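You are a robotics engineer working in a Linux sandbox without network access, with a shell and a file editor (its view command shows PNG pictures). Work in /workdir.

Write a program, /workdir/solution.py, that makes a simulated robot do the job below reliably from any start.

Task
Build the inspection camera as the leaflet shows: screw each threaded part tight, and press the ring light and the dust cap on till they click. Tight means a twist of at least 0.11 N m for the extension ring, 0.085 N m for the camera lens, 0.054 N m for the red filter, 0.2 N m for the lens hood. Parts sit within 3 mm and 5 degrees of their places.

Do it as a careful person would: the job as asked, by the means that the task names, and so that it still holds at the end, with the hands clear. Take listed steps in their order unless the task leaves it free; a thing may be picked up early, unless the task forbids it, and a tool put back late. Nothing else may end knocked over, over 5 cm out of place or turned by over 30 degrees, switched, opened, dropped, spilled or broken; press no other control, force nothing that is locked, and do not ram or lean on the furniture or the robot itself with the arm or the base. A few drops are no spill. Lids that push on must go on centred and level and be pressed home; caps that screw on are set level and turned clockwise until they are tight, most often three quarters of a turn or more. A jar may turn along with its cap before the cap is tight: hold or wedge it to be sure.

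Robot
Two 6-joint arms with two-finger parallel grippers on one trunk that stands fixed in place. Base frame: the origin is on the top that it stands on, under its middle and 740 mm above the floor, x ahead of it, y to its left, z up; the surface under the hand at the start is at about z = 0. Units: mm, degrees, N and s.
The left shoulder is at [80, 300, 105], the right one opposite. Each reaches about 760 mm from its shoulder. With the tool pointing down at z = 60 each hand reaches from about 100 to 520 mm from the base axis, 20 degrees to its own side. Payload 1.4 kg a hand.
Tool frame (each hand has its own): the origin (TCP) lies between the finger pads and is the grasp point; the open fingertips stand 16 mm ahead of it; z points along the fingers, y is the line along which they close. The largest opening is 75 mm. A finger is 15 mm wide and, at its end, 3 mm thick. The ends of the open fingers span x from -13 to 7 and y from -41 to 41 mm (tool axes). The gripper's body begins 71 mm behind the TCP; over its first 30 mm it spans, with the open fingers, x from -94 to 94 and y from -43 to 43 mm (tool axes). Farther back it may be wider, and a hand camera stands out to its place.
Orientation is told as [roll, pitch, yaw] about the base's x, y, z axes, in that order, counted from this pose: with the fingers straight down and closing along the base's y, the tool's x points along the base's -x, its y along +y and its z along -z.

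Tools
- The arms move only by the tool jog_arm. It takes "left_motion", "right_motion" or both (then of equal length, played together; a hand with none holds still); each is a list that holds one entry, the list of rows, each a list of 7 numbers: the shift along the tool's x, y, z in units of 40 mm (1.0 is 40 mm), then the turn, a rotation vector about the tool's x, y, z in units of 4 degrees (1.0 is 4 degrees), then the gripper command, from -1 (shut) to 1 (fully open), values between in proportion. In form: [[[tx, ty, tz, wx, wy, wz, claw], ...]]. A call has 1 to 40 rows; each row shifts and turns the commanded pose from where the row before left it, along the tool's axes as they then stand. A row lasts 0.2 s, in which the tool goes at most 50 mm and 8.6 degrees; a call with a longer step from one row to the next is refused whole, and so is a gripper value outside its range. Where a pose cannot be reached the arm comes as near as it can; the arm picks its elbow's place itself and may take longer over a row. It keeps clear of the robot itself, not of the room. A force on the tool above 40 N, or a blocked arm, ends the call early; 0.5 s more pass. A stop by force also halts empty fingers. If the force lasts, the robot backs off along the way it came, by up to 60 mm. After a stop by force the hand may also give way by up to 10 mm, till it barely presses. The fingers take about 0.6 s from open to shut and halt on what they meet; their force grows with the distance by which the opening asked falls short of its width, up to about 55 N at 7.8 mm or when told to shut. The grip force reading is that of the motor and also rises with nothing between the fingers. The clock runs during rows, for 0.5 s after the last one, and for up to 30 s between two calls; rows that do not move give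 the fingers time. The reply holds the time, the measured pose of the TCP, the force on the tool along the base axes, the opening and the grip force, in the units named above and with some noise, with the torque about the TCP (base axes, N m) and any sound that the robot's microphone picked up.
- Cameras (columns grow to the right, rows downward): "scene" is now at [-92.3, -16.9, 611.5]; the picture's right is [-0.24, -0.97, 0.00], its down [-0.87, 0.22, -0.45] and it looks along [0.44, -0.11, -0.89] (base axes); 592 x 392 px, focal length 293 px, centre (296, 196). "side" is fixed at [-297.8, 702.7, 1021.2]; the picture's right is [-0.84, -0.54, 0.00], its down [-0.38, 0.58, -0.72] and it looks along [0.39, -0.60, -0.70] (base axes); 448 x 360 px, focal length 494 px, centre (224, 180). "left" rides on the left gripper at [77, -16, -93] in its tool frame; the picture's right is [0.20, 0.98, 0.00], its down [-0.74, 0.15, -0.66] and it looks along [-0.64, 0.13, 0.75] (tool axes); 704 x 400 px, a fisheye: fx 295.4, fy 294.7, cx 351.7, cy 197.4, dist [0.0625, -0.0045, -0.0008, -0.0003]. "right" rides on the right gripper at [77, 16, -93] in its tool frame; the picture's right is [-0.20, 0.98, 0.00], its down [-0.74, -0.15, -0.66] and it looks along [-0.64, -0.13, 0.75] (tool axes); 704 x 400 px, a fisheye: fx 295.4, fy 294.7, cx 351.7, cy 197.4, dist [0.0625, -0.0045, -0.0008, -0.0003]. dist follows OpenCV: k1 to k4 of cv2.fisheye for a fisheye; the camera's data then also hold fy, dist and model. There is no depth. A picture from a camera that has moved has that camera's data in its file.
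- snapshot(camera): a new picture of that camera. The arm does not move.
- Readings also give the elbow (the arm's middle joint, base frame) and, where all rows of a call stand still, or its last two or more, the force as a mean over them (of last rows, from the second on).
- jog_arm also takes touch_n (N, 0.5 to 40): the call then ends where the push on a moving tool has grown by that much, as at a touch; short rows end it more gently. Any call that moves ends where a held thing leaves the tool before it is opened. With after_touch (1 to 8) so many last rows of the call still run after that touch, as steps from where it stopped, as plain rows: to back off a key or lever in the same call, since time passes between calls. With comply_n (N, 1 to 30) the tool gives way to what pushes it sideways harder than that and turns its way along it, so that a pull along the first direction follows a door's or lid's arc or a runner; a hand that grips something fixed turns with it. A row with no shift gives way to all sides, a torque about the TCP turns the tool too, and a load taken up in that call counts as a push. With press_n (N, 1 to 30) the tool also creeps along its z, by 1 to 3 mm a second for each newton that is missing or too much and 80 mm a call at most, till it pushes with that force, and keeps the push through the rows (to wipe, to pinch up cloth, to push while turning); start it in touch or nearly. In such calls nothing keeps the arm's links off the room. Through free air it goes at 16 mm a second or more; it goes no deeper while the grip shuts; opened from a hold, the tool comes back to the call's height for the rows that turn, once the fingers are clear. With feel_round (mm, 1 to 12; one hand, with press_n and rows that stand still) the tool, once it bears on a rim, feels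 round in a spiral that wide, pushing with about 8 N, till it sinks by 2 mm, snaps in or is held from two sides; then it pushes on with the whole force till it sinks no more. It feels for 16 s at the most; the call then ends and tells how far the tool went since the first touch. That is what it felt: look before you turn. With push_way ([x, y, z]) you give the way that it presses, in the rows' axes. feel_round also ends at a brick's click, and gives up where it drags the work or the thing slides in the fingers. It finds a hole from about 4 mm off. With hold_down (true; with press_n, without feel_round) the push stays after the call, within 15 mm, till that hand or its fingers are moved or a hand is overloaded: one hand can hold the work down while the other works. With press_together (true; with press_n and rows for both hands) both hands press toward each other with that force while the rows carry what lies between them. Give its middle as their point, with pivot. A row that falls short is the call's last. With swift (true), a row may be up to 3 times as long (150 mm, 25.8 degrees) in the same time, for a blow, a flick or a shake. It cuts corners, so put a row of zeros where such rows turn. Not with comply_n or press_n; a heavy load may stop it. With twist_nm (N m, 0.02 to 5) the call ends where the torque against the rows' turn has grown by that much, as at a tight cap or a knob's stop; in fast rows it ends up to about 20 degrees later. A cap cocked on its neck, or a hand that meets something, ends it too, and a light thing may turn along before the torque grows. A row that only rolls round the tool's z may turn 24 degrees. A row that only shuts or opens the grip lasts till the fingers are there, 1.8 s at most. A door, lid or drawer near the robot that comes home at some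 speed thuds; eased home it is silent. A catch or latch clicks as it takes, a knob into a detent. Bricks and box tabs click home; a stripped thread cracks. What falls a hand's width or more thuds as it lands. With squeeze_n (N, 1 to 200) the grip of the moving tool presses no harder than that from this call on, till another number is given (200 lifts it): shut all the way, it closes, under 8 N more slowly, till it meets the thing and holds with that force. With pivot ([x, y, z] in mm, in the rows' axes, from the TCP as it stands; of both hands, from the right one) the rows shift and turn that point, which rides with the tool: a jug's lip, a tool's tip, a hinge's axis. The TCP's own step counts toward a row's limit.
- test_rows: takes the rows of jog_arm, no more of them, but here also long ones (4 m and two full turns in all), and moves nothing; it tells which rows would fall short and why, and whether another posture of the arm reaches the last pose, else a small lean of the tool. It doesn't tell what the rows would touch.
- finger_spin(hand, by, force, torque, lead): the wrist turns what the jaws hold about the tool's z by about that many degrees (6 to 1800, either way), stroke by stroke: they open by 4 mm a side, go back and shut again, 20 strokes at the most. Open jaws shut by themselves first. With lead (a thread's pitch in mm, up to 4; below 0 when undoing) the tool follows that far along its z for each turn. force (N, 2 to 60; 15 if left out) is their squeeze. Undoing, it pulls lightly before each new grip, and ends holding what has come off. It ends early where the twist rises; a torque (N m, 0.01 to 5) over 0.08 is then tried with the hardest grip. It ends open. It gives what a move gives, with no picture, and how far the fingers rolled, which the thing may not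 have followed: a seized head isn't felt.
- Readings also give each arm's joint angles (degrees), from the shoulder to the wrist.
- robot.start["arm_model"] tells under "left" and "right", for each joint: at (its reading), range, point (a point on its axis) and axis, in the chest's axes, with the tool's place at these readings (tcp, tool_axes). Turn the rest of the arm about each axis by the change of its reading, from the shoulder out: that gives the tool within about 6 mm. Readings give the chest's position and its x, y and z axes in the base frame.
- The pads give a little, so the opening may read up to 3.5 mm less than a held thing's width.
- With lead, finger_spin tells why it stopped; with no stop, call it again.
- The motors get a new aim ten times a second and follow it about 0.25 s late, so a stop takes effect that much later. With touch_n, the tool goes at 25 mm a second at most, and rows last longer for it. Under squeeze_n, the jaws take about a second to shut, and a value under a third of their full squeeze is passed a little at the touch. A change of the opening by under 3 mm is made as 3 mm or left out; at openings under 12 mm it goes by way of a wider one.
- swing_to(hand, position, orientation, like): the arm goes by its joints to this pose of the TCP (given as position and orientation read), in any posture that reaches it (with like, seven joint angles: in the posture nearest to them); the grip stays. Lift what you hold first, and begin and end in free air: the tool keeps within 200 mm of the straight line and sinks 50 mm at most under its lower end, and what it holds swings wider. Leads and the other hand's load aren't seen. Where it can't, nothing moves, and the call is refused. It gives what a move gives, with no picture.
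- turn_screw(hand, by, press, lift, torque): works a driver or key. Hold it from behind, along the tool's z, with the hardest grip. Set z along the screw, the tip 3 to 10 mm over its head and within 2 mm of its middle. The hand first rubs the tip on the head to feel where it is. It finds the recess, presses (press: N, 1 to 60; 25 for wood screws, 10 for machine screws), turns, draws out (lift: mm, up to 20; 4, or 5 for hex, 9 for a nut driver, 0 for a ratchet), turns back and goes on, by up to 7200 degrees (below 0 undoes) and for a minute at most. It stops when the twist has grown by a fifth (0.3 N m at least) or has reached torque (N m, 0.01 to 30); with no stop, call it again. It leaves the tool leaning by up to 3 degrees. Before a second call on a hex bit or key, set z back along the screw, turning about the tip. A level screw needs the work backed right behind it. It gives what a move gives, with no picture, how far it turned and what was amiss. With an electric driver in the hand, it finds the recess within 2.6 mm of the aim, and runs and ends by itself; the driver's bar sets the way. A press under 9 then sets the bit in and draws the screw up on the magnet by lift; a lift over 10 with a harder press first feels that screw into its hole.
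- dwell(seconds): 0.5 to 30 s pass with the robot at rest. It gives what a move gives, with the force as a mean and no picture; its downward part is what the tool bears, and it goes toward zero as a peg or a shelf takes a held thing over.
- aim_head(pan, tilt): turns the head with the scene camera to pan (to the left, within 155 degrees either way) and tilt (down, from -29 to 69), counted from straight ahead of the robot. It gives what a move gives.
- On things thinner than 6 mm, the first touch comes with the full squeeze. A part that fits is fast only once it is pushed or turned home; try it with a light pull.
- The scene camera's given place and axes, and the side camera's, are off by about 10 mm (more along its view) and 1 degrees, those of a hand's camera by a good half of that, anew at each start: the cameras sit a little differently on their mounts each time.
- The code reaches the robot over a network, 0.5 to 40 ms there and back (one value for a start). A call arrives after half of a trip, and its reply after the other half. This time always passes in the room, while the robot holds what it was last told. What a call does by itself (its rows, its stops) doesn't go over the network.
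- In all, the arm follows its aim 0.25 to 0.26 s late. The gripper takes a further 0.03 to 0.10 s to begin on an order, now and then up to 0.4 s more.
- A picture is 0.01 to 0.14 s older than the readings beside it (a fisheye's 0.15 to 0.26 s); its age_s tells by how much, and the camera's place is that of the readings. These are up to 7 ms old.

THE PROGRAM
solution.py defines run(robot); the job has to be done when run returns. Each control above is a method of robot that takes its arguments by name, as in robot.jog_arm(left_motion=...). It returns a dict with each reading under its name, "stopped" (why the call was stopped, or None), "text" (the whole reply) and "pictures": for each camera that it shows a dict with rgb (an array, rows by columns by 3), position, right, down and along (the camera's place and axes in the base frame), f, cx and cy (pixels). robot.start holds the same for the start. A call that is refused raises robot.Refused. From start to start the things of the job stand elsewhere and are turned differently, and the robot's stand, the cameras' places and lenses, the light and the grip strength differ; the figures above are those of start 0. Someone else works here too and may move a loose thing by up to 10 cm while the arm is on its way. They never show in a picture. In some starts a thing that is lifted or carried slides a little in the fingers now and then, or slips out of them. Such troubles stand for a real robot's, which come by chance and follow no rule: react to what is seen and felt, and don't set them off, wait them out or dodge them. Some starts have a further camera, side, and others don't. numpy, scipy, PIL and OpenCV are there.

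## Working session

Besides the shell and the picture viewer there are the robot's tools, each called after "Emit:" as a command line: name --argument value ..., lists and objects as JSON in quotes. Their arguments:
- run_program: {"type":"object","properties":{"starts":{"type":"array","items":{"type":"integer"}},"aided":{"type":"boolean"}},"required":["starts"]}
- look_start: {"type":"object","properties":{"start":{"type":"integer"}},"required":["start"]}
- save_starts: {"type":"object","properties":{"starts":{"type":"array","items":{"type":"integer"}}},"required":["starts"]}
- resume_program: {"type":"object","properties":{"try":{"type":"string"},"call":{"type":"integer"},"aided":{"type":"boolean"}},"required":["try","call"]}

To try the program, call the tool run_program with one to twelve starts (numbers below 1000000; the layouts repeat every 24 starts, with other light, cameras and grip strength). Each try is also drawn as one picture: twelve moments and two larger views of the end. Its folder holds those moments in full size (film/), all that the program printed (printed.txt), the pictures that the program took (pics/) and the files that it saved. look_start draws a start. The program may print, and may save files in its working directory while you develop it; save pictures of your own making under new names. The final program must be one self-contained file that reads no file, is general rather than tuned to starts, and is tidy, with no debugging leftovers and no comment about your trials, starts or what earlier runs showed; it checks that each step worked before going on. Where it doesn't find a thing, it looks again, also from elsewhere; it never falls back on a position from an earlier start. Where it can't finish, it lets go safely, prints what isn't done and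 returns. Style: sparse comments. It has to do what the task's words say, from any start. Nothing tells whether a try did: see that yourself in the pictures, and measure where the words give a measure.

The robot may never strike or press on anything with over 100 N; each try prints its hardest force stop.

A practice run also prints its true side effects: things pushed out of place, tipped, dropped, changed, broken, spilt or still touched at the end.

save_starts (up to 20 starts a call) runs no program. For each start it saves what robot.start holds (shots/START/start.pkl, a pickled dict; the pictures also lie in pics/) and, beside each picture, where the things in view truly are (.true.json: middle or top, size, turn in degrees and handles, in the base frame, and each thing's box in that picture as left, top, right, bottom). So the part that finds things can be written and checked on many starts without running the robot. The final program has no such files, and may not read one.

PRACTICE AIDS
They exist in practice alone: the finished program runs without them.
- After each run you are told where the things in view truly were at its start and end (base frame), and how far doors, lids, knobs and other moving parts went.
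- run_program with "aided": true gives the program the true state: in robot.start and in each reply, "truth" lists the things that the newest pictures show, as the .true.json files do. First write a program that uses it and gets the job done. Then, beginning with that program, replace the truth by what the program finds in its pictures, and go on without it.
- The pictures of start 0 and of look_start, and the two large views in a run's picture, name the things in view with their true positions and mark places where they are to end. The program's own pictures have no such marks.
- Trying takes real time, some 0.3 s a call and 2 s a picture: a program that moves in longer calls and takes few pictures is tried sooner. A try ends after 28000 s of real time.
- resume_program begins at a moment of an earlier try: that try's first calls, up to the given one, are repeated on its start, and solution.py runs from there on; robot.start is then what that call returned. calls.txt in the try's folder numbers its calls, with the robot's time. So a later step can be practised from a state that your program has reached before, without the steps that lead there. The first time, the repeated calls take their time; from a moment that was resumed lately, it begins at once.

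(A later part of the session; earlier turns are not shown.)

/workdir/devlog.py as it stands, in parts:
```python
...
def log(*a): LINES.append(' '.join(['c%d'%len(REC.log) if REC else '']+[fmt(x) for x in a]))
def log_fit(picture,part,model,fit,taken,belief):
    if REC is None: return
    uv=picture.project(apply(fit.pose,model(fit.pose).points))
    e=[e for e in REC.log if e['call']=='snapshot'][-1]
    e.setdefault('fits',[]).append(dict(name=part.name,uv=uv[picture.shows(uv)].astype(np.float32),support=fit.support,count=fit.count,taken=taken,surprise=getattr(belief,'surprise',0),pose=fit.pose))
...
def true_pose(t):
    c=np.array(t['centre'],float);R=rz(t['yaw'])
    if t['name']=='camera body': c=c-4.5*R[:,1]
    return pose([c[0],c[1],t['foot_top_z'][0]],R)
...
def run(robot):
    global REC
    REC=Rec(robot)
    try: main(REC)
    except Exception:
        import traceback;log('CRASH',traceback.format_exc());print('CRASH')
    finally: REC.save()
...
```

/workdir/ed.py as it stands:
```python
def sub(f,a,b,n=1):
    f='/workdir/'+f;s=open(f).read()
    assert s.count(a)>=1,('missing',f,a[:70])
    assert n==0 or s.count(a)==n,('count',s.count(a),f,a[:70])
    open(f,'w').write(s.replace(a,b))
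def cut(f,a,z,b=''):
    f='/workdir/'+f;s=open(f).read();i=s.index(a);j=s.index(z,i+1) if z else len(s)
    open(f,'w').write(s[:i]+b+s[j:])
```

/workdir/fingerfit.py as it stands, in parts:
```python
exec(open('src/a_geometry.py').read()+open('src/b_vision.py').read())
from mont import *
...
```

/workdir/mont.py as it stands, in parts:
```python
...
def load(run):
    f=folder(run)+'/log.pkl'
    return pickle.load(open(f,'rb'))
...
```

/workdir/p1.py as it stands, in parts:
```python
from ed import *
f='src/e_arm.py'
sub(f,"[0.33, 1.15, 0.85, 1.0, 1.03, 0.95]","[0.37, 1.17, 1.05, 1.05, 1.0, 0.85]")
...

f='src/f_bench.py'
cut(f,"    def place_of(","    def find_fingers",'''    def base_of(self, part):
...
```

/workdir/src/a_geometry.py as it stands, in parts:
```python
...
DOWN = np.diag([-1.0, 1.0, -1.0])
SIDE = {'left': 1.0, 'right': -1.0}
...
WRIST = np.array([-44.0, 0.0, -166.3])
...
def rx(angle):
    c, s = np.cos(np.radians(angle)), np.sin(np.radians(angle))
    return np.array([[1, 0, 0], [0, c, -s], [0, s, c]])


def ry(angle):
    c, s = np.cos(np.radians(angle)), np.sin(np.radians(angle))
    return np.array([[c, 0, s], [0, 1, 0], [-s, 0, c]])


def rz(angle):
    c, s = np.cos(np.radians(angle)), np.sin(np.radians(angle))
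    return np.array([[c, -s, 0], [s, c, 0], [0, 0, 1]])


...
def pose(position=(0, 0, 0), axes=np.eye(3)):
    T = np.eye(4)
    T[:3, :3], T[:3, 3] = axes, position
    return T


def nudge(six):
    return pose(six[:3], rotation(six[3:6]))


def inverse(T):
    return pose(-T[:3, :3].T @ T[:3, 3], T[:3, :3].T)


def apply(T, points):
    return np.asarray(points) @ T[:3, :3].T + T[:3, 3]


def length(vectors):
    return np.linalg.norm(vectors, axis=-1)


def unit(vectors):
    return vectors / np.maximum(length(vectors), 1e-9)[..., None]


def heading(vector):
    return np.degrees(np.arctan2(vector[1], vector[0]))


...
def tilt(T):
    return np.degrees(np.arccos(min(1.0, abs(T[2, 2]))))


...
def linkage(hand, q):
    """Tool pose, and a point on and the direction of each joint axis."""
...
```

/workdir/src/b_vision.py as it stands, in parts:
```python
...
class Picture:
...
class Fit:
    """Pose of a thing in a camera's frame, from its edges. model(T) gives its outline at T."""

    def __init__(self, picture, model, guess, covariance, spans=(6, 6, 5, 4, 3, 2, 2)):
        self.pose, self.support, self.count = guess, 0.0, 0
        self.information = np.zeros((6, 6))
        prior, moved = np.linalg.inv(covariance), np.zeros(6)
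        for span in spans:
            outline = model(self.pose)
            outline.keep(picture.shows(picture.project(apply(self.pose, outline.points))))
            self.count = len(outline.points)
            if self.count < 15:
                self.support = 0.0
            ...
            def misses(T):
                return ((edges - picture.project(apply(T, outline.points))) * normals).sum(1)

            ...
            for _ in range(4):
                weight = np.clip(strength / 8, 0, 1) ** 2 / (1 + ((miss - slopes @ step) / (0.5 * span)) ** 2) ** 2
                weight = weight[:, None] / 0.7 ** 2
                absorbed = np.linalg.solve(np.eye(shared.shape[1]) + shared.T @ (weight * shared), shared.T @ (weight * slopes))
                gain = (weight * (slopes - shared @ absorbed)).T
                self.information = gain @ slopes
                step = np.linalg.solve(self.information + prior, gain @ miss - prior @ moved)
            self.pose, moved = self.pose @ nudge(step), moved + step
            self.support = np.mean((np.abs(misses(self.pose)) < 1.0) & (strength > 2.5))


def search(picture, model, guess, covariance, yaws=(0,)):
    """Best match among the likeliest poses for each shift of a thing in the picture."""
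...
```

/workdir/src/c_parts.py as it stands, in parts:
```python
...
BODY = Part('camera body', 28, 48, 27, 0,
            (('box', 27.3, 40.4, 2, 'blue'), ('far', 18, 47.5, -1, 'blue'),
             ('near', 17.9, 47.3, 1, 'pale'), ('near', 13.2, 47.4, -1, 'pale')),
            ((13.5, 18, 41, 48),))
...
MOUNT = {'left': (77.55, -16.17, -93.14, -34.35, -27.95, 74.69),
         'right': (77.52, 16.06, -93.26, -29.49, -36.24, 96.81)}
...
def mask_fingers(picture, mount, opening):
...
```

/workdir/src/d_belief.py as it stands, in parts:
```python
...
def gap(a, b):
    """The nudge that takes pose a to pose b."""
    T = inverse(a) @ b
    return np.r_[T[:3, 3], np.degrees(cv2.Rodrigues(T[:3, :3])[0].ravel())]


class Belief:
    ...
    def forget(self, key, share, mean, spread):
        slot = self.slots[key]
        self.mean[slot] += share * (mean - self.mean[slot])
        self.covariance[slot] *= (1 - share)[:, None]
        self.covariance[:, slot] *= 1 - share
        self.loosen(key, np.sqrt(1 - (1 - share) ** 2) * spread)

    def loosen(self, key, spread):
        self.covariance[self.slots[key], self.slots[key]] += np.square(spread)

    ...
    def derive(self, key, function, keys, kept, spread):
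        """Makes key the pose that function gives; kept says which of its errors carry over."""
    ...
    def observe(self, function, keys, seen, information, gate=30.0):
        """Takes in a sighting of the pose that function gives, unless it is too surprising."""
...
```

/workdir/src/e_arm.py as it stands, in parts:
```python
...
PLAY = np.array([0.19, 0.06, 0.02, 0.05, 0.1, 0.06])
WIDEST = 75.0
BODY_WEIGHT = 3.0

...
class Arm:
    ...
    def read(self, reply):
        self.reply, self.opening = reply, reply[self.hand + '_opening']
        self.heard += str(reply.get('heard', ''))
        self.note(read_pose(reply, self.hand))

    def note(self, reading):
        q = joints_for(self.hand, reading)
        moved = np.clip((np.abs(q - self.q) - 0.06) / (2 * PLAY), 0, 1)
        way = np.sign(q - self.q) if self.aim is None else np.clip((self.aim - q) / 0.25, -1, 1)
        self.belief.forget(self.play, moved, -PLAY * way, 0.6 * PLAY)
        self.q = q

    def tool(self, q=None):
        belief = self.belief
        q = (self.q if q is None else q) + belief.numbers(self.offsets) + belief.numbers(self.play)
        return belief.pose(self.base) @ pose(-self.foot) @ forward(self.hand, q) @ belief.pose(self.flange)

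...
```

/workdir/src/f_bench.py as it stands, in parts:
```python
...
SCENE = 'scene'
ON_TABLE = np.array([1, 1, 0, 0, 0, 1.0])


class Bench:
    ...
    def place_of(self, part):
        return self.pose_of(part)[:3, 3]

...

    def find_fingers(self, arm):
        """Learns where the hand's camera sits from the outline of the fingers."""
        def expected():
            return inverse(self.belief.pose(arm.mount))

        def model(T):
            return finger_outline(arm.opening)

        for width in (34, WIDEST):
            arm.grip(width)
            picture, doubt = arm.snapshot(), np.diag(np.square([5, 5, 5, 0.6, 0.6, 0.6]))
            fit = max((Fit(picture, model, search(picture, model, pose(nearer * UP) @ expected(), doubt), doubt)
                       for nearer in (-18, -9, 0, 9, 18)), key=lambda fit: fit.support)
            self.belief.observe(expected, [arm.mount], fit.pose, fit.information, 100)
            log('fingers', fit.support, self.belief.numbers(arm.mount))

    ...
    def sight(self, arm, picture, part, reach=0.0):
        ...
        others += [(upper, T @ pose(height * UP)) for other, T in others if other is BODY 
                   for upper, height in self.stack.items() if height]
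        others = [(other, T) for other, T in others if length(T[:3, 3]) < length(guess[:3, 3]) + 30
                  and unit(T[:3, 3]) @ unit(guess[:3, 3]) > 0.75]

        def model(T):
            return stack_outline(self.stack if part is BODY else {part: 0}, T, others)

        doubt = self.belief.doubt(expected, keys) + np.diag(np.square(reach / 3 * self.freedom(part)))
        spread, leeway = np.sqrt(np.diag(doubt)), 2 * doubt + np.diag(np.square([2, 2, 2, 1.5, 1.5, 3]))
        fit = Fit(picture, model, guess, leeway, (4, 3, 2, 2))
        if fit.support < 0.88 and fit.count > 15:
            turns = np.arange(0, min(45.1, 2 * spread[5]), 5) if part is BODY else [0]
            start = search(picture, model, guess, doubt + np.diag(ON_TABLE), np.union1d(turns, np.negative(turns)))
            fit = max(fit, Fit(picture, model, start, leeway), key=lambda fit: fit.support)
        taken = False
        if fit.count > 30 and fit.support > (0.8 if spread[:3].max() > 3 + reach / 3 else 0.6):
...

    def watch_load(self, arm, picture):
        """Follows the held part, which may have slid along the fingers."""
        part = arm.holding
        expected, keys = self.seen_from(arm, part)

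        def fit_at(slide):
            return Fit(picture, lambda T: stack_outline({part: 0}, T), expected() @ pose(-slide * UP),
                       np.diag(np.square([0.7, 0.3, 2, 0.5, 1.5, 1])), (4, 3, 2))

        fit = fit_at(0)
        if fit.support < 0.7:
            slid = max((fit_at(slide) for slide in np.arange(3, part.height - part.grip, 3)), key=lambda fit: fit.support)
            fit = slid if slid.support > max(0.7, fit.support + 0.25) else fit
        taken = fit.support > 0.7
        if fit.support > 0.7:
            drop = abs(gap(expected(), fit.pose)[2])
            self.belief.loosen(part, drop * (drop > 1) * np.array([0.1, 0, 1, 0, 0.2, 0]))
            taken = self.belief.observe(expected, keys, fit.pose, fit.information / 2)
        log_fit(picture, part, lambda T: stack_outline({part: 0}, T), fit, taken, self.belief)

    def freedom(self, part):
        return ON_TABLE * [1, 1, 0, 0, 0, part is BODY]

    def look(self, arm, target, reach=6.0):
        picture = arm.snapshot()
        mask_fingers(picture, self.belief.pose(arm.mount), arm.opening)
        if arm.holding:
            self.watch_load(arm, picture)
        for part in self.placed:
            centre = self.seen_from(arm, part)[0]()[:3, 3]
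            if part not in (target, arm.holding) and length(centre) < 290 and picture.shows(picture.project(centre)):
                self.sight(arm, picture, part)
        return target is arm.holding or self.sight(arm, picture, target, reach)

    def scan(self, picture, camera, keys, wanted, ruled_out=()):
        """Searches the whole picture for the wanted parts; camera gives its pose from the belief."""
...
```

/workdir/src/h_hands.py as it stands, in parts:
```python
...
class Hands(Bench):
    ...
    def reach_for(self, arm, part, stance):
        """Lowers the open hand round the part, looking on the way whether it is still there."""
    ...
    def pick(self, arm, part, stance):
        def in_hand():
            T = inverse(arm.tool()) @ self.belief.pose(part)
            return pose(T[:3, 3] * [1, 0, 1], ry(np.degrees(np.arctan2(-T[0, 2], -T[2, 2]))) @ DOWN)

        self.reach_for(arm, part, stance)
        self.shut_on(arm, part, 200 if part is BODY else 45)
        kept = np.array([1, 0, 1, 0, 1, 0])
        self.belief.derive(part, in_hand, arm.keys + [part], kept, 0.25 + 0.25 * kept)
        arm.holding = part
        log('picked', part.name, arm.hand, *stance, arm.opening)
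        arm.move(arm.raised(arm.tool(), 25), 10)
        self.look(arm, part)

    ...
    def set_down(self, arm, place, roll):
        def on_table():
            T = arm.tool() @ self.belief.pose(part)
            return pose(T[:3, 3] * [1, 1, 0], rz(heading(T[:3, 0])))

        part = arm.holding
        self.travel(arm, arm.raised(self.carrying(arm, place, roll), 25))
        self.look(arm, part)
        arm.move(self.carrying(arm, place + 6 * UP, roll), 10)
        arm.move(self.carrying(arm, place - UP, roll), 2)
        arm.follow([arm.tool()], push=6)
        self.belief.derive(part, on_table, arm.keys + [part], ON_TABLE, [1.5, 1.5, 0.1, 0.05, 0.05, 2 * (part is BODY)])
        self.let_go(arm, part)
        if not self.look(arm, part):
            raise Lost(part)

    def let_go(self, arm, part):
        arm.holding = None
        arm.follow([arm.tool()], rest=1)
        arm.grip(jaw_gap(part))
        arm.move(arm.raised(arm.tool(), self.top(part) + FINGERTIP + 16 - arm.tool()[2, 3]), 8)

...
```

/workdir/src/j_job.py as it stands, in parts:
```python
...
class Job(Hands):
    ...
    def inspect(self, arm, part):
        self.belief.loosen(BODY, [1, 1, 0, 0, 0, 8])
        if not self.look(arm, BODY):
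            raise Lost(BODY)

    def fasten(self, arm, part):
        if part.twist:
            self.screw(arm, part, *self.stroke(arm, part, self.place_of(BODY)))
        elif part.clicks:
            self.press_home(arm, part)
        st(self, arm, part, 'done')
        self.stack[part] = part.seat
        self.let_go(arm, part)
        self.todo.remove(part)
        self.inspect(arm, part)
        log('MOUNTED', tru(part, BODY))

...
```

View /workdir/v/a.png

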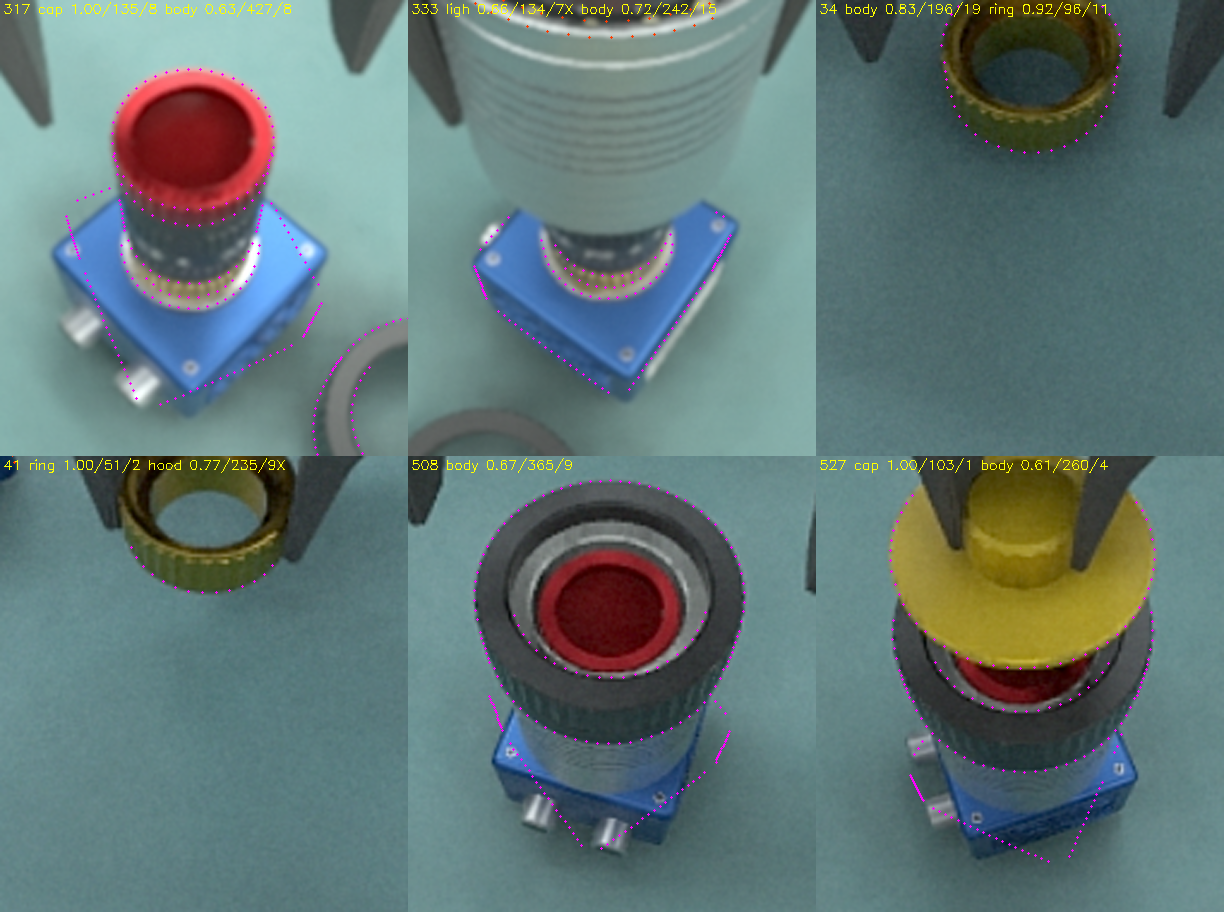

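```bash
cd /workdir && cat > shadow.py <<'EOF'
# python3 shadow.py [patch code] [runs] : replays traces through the current estimator
import glob,pickle,sys,types,numpy as np,cv2
from multiprocessing import Pool
def module(patch=''):
    m=types.ModuleType('sol');sys.modules['sol']=m
    exec(''.join(open(f).read() for f in sorted(glob.glob('/workdir/src/[a-z]_*.py'))+['/workdir/devlog.py'])+'\n'+patch,m.__dict__);return m
def shadow(f,patch=''):
    m=module(patch);run=f.split('/')[-1][:-4];a=run.split('.');BY={p.name:p for p in m.PARTS}
    class R: start=pickle.load(open('/workdir/runs/%03d_start%s/log.pkl'%(int(a[0]),a[1]),'rb'))['start']
    J=m.Job(R);arms={a.hand:a for a in J.arms};ev=pickle.load(open(f,'rb'));out=dict(run=run,over=[],fits=[],lost=[]);cur={}
    P=lambda p:m.Picture({**p,'rgb':cv2.imdecode(p['png'],1)})
    def lf(picture,part,model,fit,taken,belief):
        arm=cur['arm']
        if fit.count>30: out['fits'].append(dict(call=cur['call'],hand=arm.hand,part=part.name,q=arm.q,play=cur['play'],held=arm.holding and arm.holding.name,pose=fit.pose,info=fit.information,support=fit.support,taken=taken,surprise=getattr(belief,'surprise',0),truth=cur['truth'].get(part.name),n=len(J.stack),target=part.name==cur['target']))
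    m.log_fit=lf;way={h:np.zeros(6) for h in arms}
    def state(s):
        J.placed=[BY[n] for n in s['placed'] if BY[n] in J.belief.slots];J.stack={BY[n]:BY[n].seat+h for n,h in s['stack'].items()};J.leaflet=s['leaflet']
        for h,a in arms.items(): a.holding=BY.get(s['holding'][h]);a.opening=s['opening'][h]
    fing={h:[e for e in ev if e[0]=='find_fingers' and e[1]==h] for h in arms}
    for h,arm in arms.items():
        def snap(arm=arm):
            e=fing[arm.hand].pop(0);arm.opening=e[3]['opening'][arm.hand];return P(e[2])
        arm.grip=lambda *a:None;arm.snapshot=snap;J.find_fingers(arm)
    for e in ev:
        arm=arms.get(e[1]) if len(e)>1 else None
        if e[0]=='note':
            q0=arm.q;arm.aim=e[3];arm.note(e[2]);mv=np.clip((abs(arm.q-q0)-.06)/(2*m.PLAY),0,1)
            way[e[1]]=way[e[1]]+mv*((np.sign(arm.q-q0) if e[3] is None else np.clip((e[3]-arm.q)/.25,-1,1))-way[e[1]])
        elif e[0]=='scan':
            state(e[3]);p=P(e[2]);w=[BY[n] for n in e[4]]
            if arm: m.mask_fingers(p,J.belief.pose(arm.mount),arm.opening);J.scan(p,arm.camera,arm.keys,w)
            else: J.scan(p,lambda:p.given@J.belief.pose('scene'),['scene'],w)
        elif e[0]=='look':
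            state(e[3]);arm.snapshot=lambda:P(e[2]);cur.update(arm=arm,call=e[7],truth=e[6],play=way[e[1]],target=e[4])
            if BY[e[4]] not in J.belief.slots: break
            if not J.look(arm,BY[e[4]],e[5]): out['lost'].append((e[7],e[4]))
        elif e[0]=='in_hand': J.note_pick(arm,BY[e[2]])
        elif e[0]=='on_table': J.note_put(arm,BY[e[2]])
        elif e[0]=='inspect': J.belief.loosen(m.BODY,m.JOSTLE)
        elif e[0]=='over':
            p=BY[e[2]];t=e[3][e[2]];T=arm.tool()@J.belief.pose(p)
            out['over'].append((e[4],e[2],m.apply(T,[0,0,p.height/2])-J.place_of(m.BODY)-(t['centre']-m.true_pose(e[3]['camera body'])[:3,3]),t['tilt'],m.tilt(T)))
    return out
def job(a): return shadow(*a)
if __name__=='__main__':
    fs=sorted(glob.glob('/workdir/traces/%s.pkl'%(sys.argv[2] if len(sys.argv)>2 else '*')))
    outs=Pool(2).map(job,[(f,sys.argv[1] if len(sys.argv)>1 else '') for f in fs],1);pickle.dump(outs,open('/tmp/shadow.pkl','wb'))
    E=np.array([o[2] for r in outs for o in r['over']]);xy=np.hypot(E[:,0],E[:,1]);F=[f for r in outs for f in r['fits']]
    print('xy rms %.2f'%np.sqrt((xy**2).mean()),'z mean %.2f sd %.2f'%(E[:,2].mean(),E[:,2].std()),'worst',[(r['run'],o[0],o[1].split()[-1],np.round(o[2],1).tolist()) for r in outs for o in r['over'] if np.hypot(*o[2][:2])>1.9 or abs(o[2][2])>2.9])
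    print('surprise 50/90/99',np.percentile([f['surprise'] for f in F if f['taken']],[50,90,99]).round(1),'taken %.2f'%np.mean([f['taken'] for f in F]),'held taken %.2f'%np.mean([f['taken'] for f in F if f['held']==f['part']]),'target support',np.percentile([f['support'] for f in F if f['target'] and f['held']!=f['part']],[1,5,50]).round(2),'lost',[(r['run'],l) for r in outs for l in r['lost']])
EOF
cat > /tmp/p.py <<'EOF'
from ed import *
cut('src/h_hands.py',"        def in_hand():","        self.reach_for(arm, part, stance)","")
cut('src/h_hands.py',"        kept = np.array([1, 0, 1, 0, 1, 0])","        log('picked'","        self.note_pick(arm, part)\n")
cut('src/h_hands.py',"        def on_table():","        part = arm.holding","")
cut('src/h_hands.py',"        self.belief.derive(part, on_table","        self.let_go(","        self.note_put(arm, part)\n")
sub('src/f_bench.py',"    def find_fingers(",'''    def note_pick(self, arm, part):
        def in_hand():
            T = inverse(arm.tool()) @ self.belief.pose(part)
            return pose(T[:3, 3] * [1, 0, 1], ry(np.degrees(np.arctan2(-T[0, 2], -T[2, 2]))) @ DOWN)

        kept = np.array([1, 0, 1, 0, 1, 0])
        self.belief.derive(part, in_hand, arm.keys + [part], kept, 0.25 + 0.25 * kept)
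        arm.holding = part

    def note_put(self, arm, part):
        def on_table():
            T = arm.tool() @ self.belief.pose(part)
            return pose(T[:3, 3] * [1, 1, 0], rz(heading(T[:3, 0])))

        self.belief.derive(part, on_table, arm.keys + [part], ON_TABLE, [1.5, 1.5, 0.1, 0.05, 0.05, 2 * (part is BODY)])

    def find_fingers(''')
sub('src/f_bench.py',"ON_TABLE = np.array([1, 1, 0, 0, 0, 1.0])\n","ON_TABLE = np.array([1, 1, 0, 0, 0, 1.0])\nJOSTLE = np.array([3, 3, 0, 0, 0, 30.0])\n")
sub('src/j_job.py',"self.belief.loosen(BODY, [1, 1, 0, 0, 0, 8])","self.belief.loosen(BODY, JOSTLE)")
EOF
PYTHONPATH=/workdir python3 /tmp/p.py; export OMP_NUM_THREADS=1; time python3 shadow.py
```

```text
xy rms 1.58 z mean -0.37 sd 1.48 worst [('17.4', 440, 'light', [-4.4, -3.9, 5.8]), ('18.10', 362, 'light', [2.2, 0.4, -1.9]), ('18.11', 344, 'light', [-4.7, -1.3, 4.0]), ('18.12', 142, 'lens', [2.1, -0.6, 2.2]), ('18.12', 370, 'light', [2.1, 1.1, -2.2]), ('18.5', 75, 'ring', [0.7, 2.3, -0.3]), ('18.5', 305, 'filter', [2.3, -0.2, -0.9])]
surprise 50/90/99 [ 2.5  9.9 23.1] taken 0.94 held taken 0.74 target support [0.67 0.74 0.92] lost [('18.0', (139, 'camera body')), ('18.12', (336, 'ring light')), ('18.12', (358, 'camera body')), ('18.12', (367, 'camera body')), ('18.12', (472, 'camera body')), ('18.14', (164, 'camera body')), ('18.8', (321, 'camera body'))]
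real	1m33.149s
user	2m55.282s
sys	0m2.211s
```

```bash
cd /workdir && cat > batch.py <<'EOF'
import sys,pickle,collections
from shadow import module
m=module();globals().update({k:v for k,v in m.__dict__.items() if not k.startswith('__')})
outs=pickle.load(open('/tmp/shadow.pkl','rb'))
GR={'off':[.5,.8,.8,2.5,2.5,2.5],'base':[9,6,3,.5,.5,.1],'fl':[1.2,1.2,1.2,.4,.4,.4],'mnt':[4,4,9,.6,.6,.6],'play':[.2]*6,'grav':[1,1,1],'link':[2]*9,'twist':[.3]*6,'gain':[.01]*6,'scale':[.01],'load':[.3,.3]}
def fk(hand,q,P):
    s=SIDE[hand];L=P['link'].reshape(3,3);W=P['twist'].reshape(3,2)
    p,R=np.array([0,0,105.]),rz(-s*q[0])
    for k,(link,a) in enumerate((([20,0,0],q[1]),([0,0,264],q[2]-90),([245,0,60],q[3]-90))): p=p+R@(link+L[k]);R=R@rx(W[k,0])@rz(W[k,1])@ry(a)
    p=p+R@[0,0,-74];R=R@rx(s*(q[4]-90))@rz(s*q[5])@DOWN
    return pose(p-R@WRIST,R)
def cam(f,P):
    h=f['hand'];pts=f['pts'];r=lambda a,b:length((pts[a]-pts[b])[:2])
    d=P['off']-P['play']*f['play']+P['gain']*(f['q']-[0,20,100,80,90,0])
    d=d+np.r_[0,P['grav'][0]*(r(4,1)-280)/280,P['grav'][1]*(r(4,2)-240)/240,P['grav'][2]*np.cos(np.radians(f['q'][5])),0,0]
    return pose([60,300*SIDE[h],0])@nudge(P['base'])@fk(h,f['q']+d,P)@nudge(P['fl'])@nudge(MOUNT[h])@nudge(P['mnt'])
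def solve(F,groups):
    sd=np.concatenate([GR[g] for g in groups]);cutp=np.cumsum([len(GR[g]) for g in groups])[:-1]
    def un(x): P={g:np.zeros(len(v)) for g,v in GR.items()};P.update(zip(groups,np.split(x*sd,cutp)));return P
    def gaps(x):
        P=un(x);C={};o=[]
        for f in F:
            if f['call'] not in C: C[f['call']]=inverse(cam(f,P))
            T=C[f['call']]@f['T'];T[:3,3]*=1+P['scale'][0];o.append(gap(f['pose'],T))
        return np.array(o)
    x=np.zeros(len(sd));w=np.ones(len(F));Ws=np.array([f['W'] for f in F])
    for f in F:
        T=inverse(cam(f,un(x)))@true_pose(f['truth']);a=heading((inverse(T)@f['pose'])[:3,0])
        f['T']=true_pose(f['truth'])@pose(axes=rz(round(a/90)*90 if f['part']=='camera body' else a))
    res=lambda x:np.einsum('nij,nj->ni',Ws,gaps(x))
    for it in range(5):
        r=res(x)
        if it<2: J=np.stack([(res(x+1e-3*e)-r)/1e-3 for e in np.eye(len(x))],-1)
        if it: w=1/(1+(r**2).sum(1)/15)
        x=x-np.linalg.solve(np.einsum('n,nij,nik->jk',w,J,J)+np.eye(len(x)),np.einsum('n,nij,ni->j',w,J,r)+x)
    c=(res(x)**2).sum(1)
    return un(x),c,gaps(x),(15*np.log1p(c/15)).sum()+x@x+np.linalg.slogdet(np.einsum('n,nij,nik->jk',w,J,J)+np.eye(len(x)))[1]
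sets=[]
for r in outs:
    for h in SIDE:
        F=[f for f in r['fits'] if f['hand']==h and f['held']!=f['part'] and f['support']>.7 and f['truth'] and f['truth']['tilt']==0 and f['truth']['foot_top_z'][0]<1]
        for f in F:
            f['pts']=linkage(h,f['q'])[1];N=np.diag(np.square([.35,.35,.2,.05,.05,.5 if f['part']=='camera body' else 100]))
            I=np.linalg.solve(np.eye(6)+f['info']@N,f['info']);v,U=np.linalg.eigh((I+I.T)/2);f['W']=(U*np.sqrt(v.clip(0))).T
        if len(F)>35: sets.append((r['run']+h[0],F))
B=['off','base','fl','mnt','play']
def one(a): return [solve(F,B+a) for n,F in sets]
if __name__=='__main__':
    from multiprocessing import Pool
    V=[[],['grav'],['link'],['twist'],['gain'],['scale'],['grav','link','twist','gain','scale']]
    R=Pool(2).map(one,V,1);print([(n,len(F)) for n,F in sets])
    for v,r in zip(V,R):
        print(v,'median chi2 %.2f'%np.median(np.concatenate([x[1] for x in r])),'evidence',np.round([x[3]-y[3] for x,y in zip(r,R[0])]).astype(int))
    for g in GR: a=np.array([x[0][g] for x in R[-1]]);print(g,'mean',a.mean(0).round(3).tolist(),'sd',a.std(0).round(3).tolist())
    acc=collections.defaultdict(list)
    for (n,F),x in zip(sets,R[-1]):
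        for f,c,g in zip(F,x[1],x[2]):
            ray=unit(inverse(f['pose'])[:3,3])
            acc[(f['part'],f['n'] if f['part']=='camera body' else 0,bool(f['held']) and f['part']=='camera body')].append((c,g[:3]@ray))
    for k in sorted(acc): a=np.array(acc[k]);print(k,len(a),'chi2 50/90',np.percentile(a[:,0],[50,90]).round(1),'too far by %.1f±%.1f'%(np.median(a[:,1]),a[:,1].std()))
EOF
export OMP_NUM_THREADS=1; time python3 batch.py
```

```text
[('17.4l', 96), ('17.4r', 69), ('18.0r', 162), ('18.10l', 42), ('18.10r', 133), ('18.11r', 100), ('18.12l', 103), ('18.14r', 85), ('18.2l', 67), ('18.2r', 135), ('18.5l', 118), ('18.5r', 89), ('18.8r', 98)]
[] median chi2 4.22 evidence [0 0 0 0 0 0 0 0 0 0 0 0 0]
['grav'] median chi2 4.02 evidence [ -1 -36 -24   7 -14  -5 -17 -16   4 -24 -22   5   4]
['link'] median chi2 4.07 evidence [  3 -23 -28   3 -15 -16  -3  -7   1 -28  -6   2   3]
['twist'] median chi2 4.22 evidence [ -1  -2 -22  -3 -20 -16  -6  -5   3   6 -34   1   2]
['gain'] median chi2 3.97 evidence [  1 -25  -7  11 -32 -36 -16 -14   2 -26 -30  -1  13]
['scale'] median chi2 4.14 evidence [  4   3  -5   4   5  -4   3 -12   2  -9   3  -9 -19]
['grav', 'link', 'twist', 'gain', 'scale'] median chi2 3.54 evidence [ -7 -47 -28  15 -42 -43 -25  -1  14 -20 -47  -6  -5]
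off mean [-0.227, 0.215, -0.016, 0.758, -0.772, 0.467] sd [0.617, 0.44, 0.46, 2.396, 2.234, 1.594]
base mean [4.306, -1.137, -0.452, 0.041, -0.853, -0.003] sd [10.429, 4.233, 1.729, 0.373, 0.382, 0.026]
fl mean [-0.053, -0.039, -0.04, 0.055, -0.02, 0.014] sd [0.213, 0.316, 0.257, 0.104, 0.096, 0.043]
mnt mean [-0.208, 0.723, 0.173, -0.093, -0.131, -0.065] sd [3.554, 3.43, 6.938, 0.2, 0.205, 0.187]
play mean [0.157, 0.057, 0.024, 0.101, 0.071, 0.036] sd [0.03, 0.018, 0.019, 0.019, 0.035, 0.056]
grav mean [0.525, 0.469, -0.034] sd [0.602, 0.5, 0.097]
link mean [-0.923, -0.173, -0.205, 0.315, -0.169, -0.577, 0.403, -0.171, 0.236] sd [1.303, 0.394, 0.771, 0.702, 0.393, 1.129, 0.965, 0.394, 0.665]
twist mean [-0.054, -0.021, 0.127, 0.059, 0.111, -0.018] sd [0.265, 0.237, 0.152, 0.365, 0.151, 0.273]
gain mean [0.001, 0.001, 0.003, -0.004, -0.0, -0.0] sd [0.005, 0.005, 0.003, 0.01, 0.006, 0.002]
scale mean [-0.001] sd [0.002]
load mean [0.0, 0.0] sd [0.0, 0.0]
('camera body', 1, False) 39 chi2 50/90 [ 3.5 17.3] too far by -0.2±0.7
('camera body', 1, True) 27 chi2 50/90 [ 9.5 19.9] too far by -0.4±0.6
('camera body', 2, False) 74 chi2 50/90 [ 5.8 34.6] too far by -0.1±1.1
('camera body', 2, True) 31 chi2 50/90 [  5.8 141.1] too far by 0.3±1.4
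('camera body', 3, False) 63 chi2 50/90 [ 7.8 18.8] too far by -0.2±0.7
('camera body', 3, True) 26 chi2 50/90 [ 7.4 14.5] too far by 0.3±0.8
('camera body', 4, False) 47 chi2 50/90 [ 7.  20.9] too far by 0.4±0.4
('camera body', 4, True) 23 chi2 50/90 [  6.8 201.6] too far by 0.2±1.8
('camera body', 5, False) 36 chi2 50/90 [15.5 71.1] too far by -0.1±0.3
('camera body', 5, True) 22 chi2 50/90 [ 4.8 19.4] too far by -0.3±0.6
('camera body', 6, False) 11 chi2 50/90 [10.1 32.8] too far by -0.4±1.0
('camera body', 6, True) 19 chi2 50/90 [  4.  148.2] too far by 0.2±1.1
('camera body', 7, False) 44 chi2 50/90 [ 9.3 34. ] too far by 0.1±0.7
('camera body', 7, True) 23 chi2 50/90 [  4.  151.8] too far by 0.3±1.2
('camera body', 8, False) 6 chi2 50/90 [  5.6 124. ] too far by 0.0±1.1
('camera lens', 0, False) 102 chi2 50/90 [ 2.  13.6] too far by -0.2±1.2
('diffuser ring', 0, False) 129 chi2 50/90 [2.3 7.6] too far by 0.3±0.5
('dust cap', 0, False) 176 chi2 50/90 [2.1 7.7] too far by 0.3±0.7
('extension ring', 0, False) 55 chi2 50/90 [1.8 6.2] too far by 0.1±0.8
('lens hood', 0, False) 122 chi2 50/90 [2.8 7.1] too far by 0.5±0.6
('red filter', 0, False) 138 chi2 50/90 [2.9 9.2] too far by 0.3±0.7
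('ring light', 0, False) 84 chi2 50/90 [3.5 9.9] too far by 0.2±0.8
real	1m16.307s
user	2m8.525s
sys	0m0.080s
```

```bash
cd /workdir && cat > /tmp/p.py <<'EOF'
from ed import *
cut('src/f_bench.py',"        doubt = self.belief.doubt(expected, keys) + np.diag(np.square(reach / 3","    def watch_load(",'''        known = self.belief.doubt(expected, keys)
        doubt = known + np.diag(np.square((1 + reach / 3) * SIDEWAYS))
        leeway = 2 * doubt + np.diag(np.square([1.5, 1.5, 2, 1.5, 1.5, 3]))
        fit = Fit(picture, model, guess, leeway, (4, 3, 2, 2))
        if fit.support < 0.88 and fit.count > 15:
            start = search(picture, model, guess, doubt, range(-42, 43, 6) if part is BODY else [0])
            fit = max(fit, Fit(picture, model, start, leeway), key=lambda fit: fit.support)
        shift = gap(guess, fit.pose)
        seen = fit.count > 30 and fit.support > (0.8 if length(shift[:2]) > 4 or known[:2, :2].max() > 16 else 0.55)
        taken = False
        if seen and fit.support > 0.65:
            information = fit.information / (1 + 8 * max(0.0, 0.85 - fit.support)) ** 2
            self.belief.loosen(part, shift * [0, 0, 0, 0, 0, part is BODY])
            taken = self.belief.observe(expected, keys, fit.pose, information, 20)
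            if not taken and fit.support > 0.8:
                self.belief.loosen(part, length(shift[:2]) * SIDEWAYS)
                taken = self.belief.observe(expected, keys, fit.pose, information / 6, 30)
        log_fit(picture, part, model, fit, taken, self.belief)
        return taken or seen and length(shift[:2]) < 4

''')
cut('src/f_bench.py',"    def freedom(","    def look(","")
sub('src/f_bench.py',"JOSTLE = np.array([3, 3, 0, 0, 0, 30.0])\n","SIDEWAYS = np.array([1, 1, 0, 0, 0, 0.0])\nJOSTLE = np.array([2, 2, 0, 0, 0, 5.0])\n")
sub('src/e_arm.py',"""        self.belief.forget(self.play, moved, -PLAY * way, 0.6 * PLAY)
""","""        self.belief.forget(self.play, moved, -PLAY * way, 0.6 * PLAY)
        self.belief.loosen(self.offsets, DRIFT * np.sqrt(length((q - self.q)[:5])))
""")
sub('src/e_arm.py',"WIDEST = 75.0\n","DRIFT = np.array([1, 1, 1, 2, 2, 2]) * 0.006\nWIDEST = 75.0\n")
EOF
PYTHONPATH=/workdir python3 /tmp/p.py; export OMP_NUM_THREADS=1; time python3 shadow.py;  python3 shadow.py "DRIFT=DRIFT*0"; python3 shadow.py "DRIFT=DRIFT*2.5"
```

```text
xy rms 1.17 z mean -0.68 sd 0.84 worst [('18.10', 362, 'light', [2.4, 0.5, -2.1]), ('18.12', 370, 'light', [2.1, 1.3, -2.2]), ('18.5', 75, 'ring', [0.8, 2.1, -0.5]), ('18.5', 305, 'filter', [2.3, -0.4, -0.6])]
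surprise 50/90/99 [ 1.8  6.3 16.4] taken 0.94 held taken 0.76 target support [0.67 0.75 0.92] lost [('17.4', (150, 'camera body')), ('17.4', (162, 'camera body')), ('17.4', (173, 'camera body')), ('17.4', (188, 'camera body')), ('17.4', (320, 'camera body')), ('17.4', (436, 'camera body')), ('17.4', (498, 'camera body')), ('18.0', (139, 'camera body')), ('18.10', (258, 'camera body')), ('18.11', (67, 'camera body')), ('18.12', (336, 'ring light')), ('18.12', (358, 'camera body')), ('18.12', (367, 'camera body')), ('18.14', (164, 'camera body')), ('18.8', (321, 'camera body'))]
xy rms 1.19 z mean -0.77 sd 0.73 worst [('18.10', 362, 'light', [2.4, 0.5, -1.7]), ('18.5', 75, 'ring', [0.7, 2.3, -0.3]), ('18.5', 305, 'filter', [2.4, -0.3, -1.1])]
surprise 50/90/99 [ 2.5  8.8 17.7] taken 0.94 held taken 0.75 target support [0.67 0.74 0.92] lost [('17.4', (173, 'camera body')), ('17.4', (188, 'camera body')), ('17.4', (320, 'camera body')), ('17.4', (436, 'camera body')), ('17.4', (498, 'camera body')), ('18.0', (139, 'camera body')), ('18.11', (67, 'camera body')), ('18.12', (336, 'ring light')), ('18.12', (358, 'camera body')), ('18.12', (367, 'camera body')), ('18.12', (470, 'camera body')), ('18.12', (472, 'camera body')), ('18.14', (164, 'camera body')), ('18.5', (197, 'camera body')), ('18.8', (321, 'camera body'))]
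xy rms 1.36 z mean -0.57 sd 1.01 worst [('18.10', 196, 'lens', [0.8, -1.9, 0.5]), ('18.10', 362, 'light', [2.6, 0.7, -2.3]), ('18.12', 370, 'light', [5.0, -0.7, -2.9]), ('18.5', 75, 'ring', [1.0, 1.8, -0.7]), ('18.5', 305, 'filter', [2.2, -0.4, -0.2])]
surprise 50/90/99 [ 1.4  5.  14.5] taken 0.93 held taken 0.75 target support [0.63 0.75 0.92] lost [('17.4', (150, 'camera body')), ('17.4', (162, 'camera body')), ('17.4', (173, 'camera body')), ('17.4', (188, 'camera body')), ('17.4', (320, 'camera body')), ('17.4', (436, 'camera body')), ('17.4', (498, 'camera body')), ('18.0', (139, 'camera body')), ('18.10', (258, 'camera body')), ('18.11', (67, 'camera body')), ('18.12', (336, 'ring light')), ('18.12', (356, 'camera body')), ('18.12', (358, 'camera body')), ('18.12', (367, 'camera body')), ('18.14', (164, 'camera body')), ('18.14', (233, 'camera body')), ('18.8', (321, 'camera body'))]
real	1m17.517s
user	2m29.127s
sys	0m2.615s
```

```bash
cd /workdir && cat > /tmp/p.py <<'EOF'
from ed import *
sub('shadow.py',"support=fit.support,taken=taken,","support=fit.support,taken=taken,count=fit.count,shift=sys._getframe(1).f_locals.get('shift'),known=sys._getframe(1).f_locals.get('known'),")
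sub('shadow.py',",'lost',[(r['run'],l) for r in outs for l in r['lost']])",""")
    for r in outs:
        for c,n in r['lost']: print(' lost',r['run'],c,n,*['s%.2f n%d su%.0f'%(f['support'],f['count'],f['surprise'])+str((f['shift'].round(1).tolist(),np.sqrt(np.diag(f['known']))[:3].round(1).tolist())) for f in r['fits'] if f['call']==c and f['part']==n])""")
sub('src/e_arm.py',"* 0.006","* 0.003")
EOF
PYTHONPATH=/workdir python3 /tmp/p.py; export OMP_NUM_THREADS=1; python3 shadow.py
```

```text
xy rms 1.17 z mean -0.71 sd 0.75 worst [('18.10', 362, 'light', [2.4, 0.5, -1.9]), ('18.12', 370, 'light', [1.9, 1.1, -1.5]), ('18.5', 75, 'ring', [0.7, 2.2, -0.4]), ('18.5', 305, 'filter', [2.3, -0.4, -0.8])]
surprise 50/90/99 [ 2.   7.6 16.7] taken 0.94 held taken 0.75 target support [0.65 0.75 0.91]
 lost 17.4 150 camera body s0.64 n262 su2([0.6, -3.6, -1.6, -0.2, 2.8, -5.2], [4.0, 4.0, 0.4])
 lost 17.4 162 camera body s0.65 n263 su2([0.1, -3.8, -2.1, -0.0, 3.3, -5.6], [4.5, 4.5, 0.4])
 lost 17.4 173 camera body s0.71 n264 su6([2.1, -3.3, -2.9, -0.0, 2.6, -6.5], [4.9, 4.9, 0.4])
 lost 17.4 188 camera body s0.75 n263 su1([1.7, -3.2, -1.6, -0.0, 2.7, -9.8], [5.3, 5.3, 0.4])
 lost 17.4 320 camera body s0.79 n304 su3([1.9, -6.1, 0.2, 0.2, 0.4, -23.1], [2.1, 2.0, 0.3])
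 lost 17.4 498 camera body s0.79 n249 su0([-6.4, 0.8, -1.1, 0.0, 3.5, -2.2], [0.8, 0.9, 0.4])
 lost 18.0 139 camera body s0.16 n232 su0([7.6, -7.7, -0.1, -0.1, -0.3, -33.7], [2.1, 2.1, 0.4])
 lost 18.10 258 camera body s0.69 n299 su6([1.3, 4.3, -2.4, 0.9, -0.8, 9.7], [2.2, 2.1, 0.3])
 lost 18.11 67 camera body s0.77 n271 su4([8.8, -7.4, 0.2, -0.4, -0.5, 9.1], [3.2, 3.0, 0.7])
 lost 18.12 336 ring light s0.07 n295 su8([22.0, -13.1, 0.6, -0.0, -0.0, 0.1], [3.4, 3.1, 0.6])
 lost 18.12 358 camera body s0.86 n189 su68([6.3, 1.5, -0.6, 1.3, -6.9, 0.7], [0.9, 0.5, 0.4])
 lost 18.12 367 camera body s0.76 n184 su68([-0.0, 0.2, -1.1, -0.5, 0.1, -0.5], [6.5, 6.5, 0.4])
 lost 18.12 470 camera body s0.81 n242 su33([6.6, 0.7, -1.4, 0.4, -2.7, 2.7], [0.9, 0.7, 0.3])
 lost 18.12 472 camera body s0.69 n229 su0([0.3, -1.0, -0.5, -0.0, 0.2, 0.3], [6.7, 6.7, 0.3])
 lost 18.14 164 camera body s0.74 n323 su1([7.7, -1.3, 1.1, -0.5, -0.4, -4.6], [2.0, 2.0, 0.2])
 lost 18.8 321 camera body s0.41 n119 su0([9.0, -0.4, -0.1, -0.5, 0.2, -0.5], [1.2, 1.1, 0.4])
```

```bash
cd /workdir && cat > /tmp/p.py <<'EOF'
from ed import *
sub('src/b_vision.py',"spans=(6, 6, 5, 4, 3, 2, 2)):\n        self.pose, self.support, self.count = guess, 0.0, 0","spans=(6, 6, 5, 4, 3, 2, 2)):\n        self.pose, self.unbiased, self.support, self.count = guess, guess, 0.0, 0")
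sub('src/b_vision.py',"""            self.support = np.mean((np.abs(misses(self.pose)) < 1.0) & (strength > 2.5))
""","""            self.support = np.mean((np.abs(misses(self.pose)) < 1.2) & (strength > 2.5))
        self.unbiased = self.pose @ nudge(np.linalg.solve(self.information + prior / 10, prior @ moved))
""")
sub('src/f_bench.py',"        leeway = 2 * doubt + np.diag(np.square([1.5, 1.5, 2, 1.5, 1.5, 3]))","        leeway = doubt + np.diag(np.square([0.5, 0.5, 0.5, 0.3, 0.3, 3]))")
sub('src/f_bench.py',"fit = max(fit, Fit(picture, model, start, leeway), key","fit = max(fit, Fit(picture, model, start, leeway, (4, 4, 3, 2, 2)), key")
cut('src/f_bench.py',"        shift = gap(guess, fit.pose)","        log_fit(picture, part, model, fit, taken",'''        shift = gap(guess, fit.pose)
        tracked = length(shift[:2]) < 4 and known[:2, :2].max() < 16
        seen = fit.count > 30 and fit.support > (0.58 if tracked or part is BODY else 0.78)
        taken = False
        if seen:
            information = fit.information / (1 + 8 * max(0.0, 0.85 - fit.support)) ** 2
            self.belief.loosen(part, shift * [0, 0, 0, 0, 0, part is BODY])
            taken = self.belief.observe(expected, keys, fit.unbiased, information, 20)
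            if not taken:
                self.belief.loosen(part, length(shift[:2]) * SIDEWAYS)
                taken = self.belief.observe(expected, keys, fit.unbiased, information / 10, 30)
''')
sub('src/f_bench.py',"        return taken or seen and length(shift[:2]) < 4","        return taken or seen and tracked")
EOF
PYTHONPATH=/workdir python3 /tmp/p.py; export OMP_NUM_THREADS=1; python3 shadow.py;  python3 fm.py "17.4:150,498 18.12:358,367 18.10:258,354,355,356,357,358,359" 3 2.4 "10:200,265:435"
```

```text
xy rms 1.17 z mean -0.72 sd 0.74 worst [('18.10', 362, 'light', [2.3, 0.4, -1.9]), ('18.12', 370, 'light', [2.0, 1.2, -1.6]), ('18.5', 75, 'ring', [0.7, 2.2, -0.4]), ('18.5', 305, 'filter', [2.3, -0.4, -0.9])]
surprise 50/90/99 [ 1.8  6.6 15.4] taken 0.96 held taken 0.80 target support [0.71 0.75 0.93]
 lost 18.0 139 camera body s0.16 n231 su2([7.6, -7.3, -0.0, 0.0, -0.0, -34.2], [2.0, 2.1, 0.3])
 lost 18.12 336 ring light s0.09 n298 su8([22.0, -12.0, 0.0, -0.0, 0.0, 0.1], [3.4, 3.1, 0.7])
8
```

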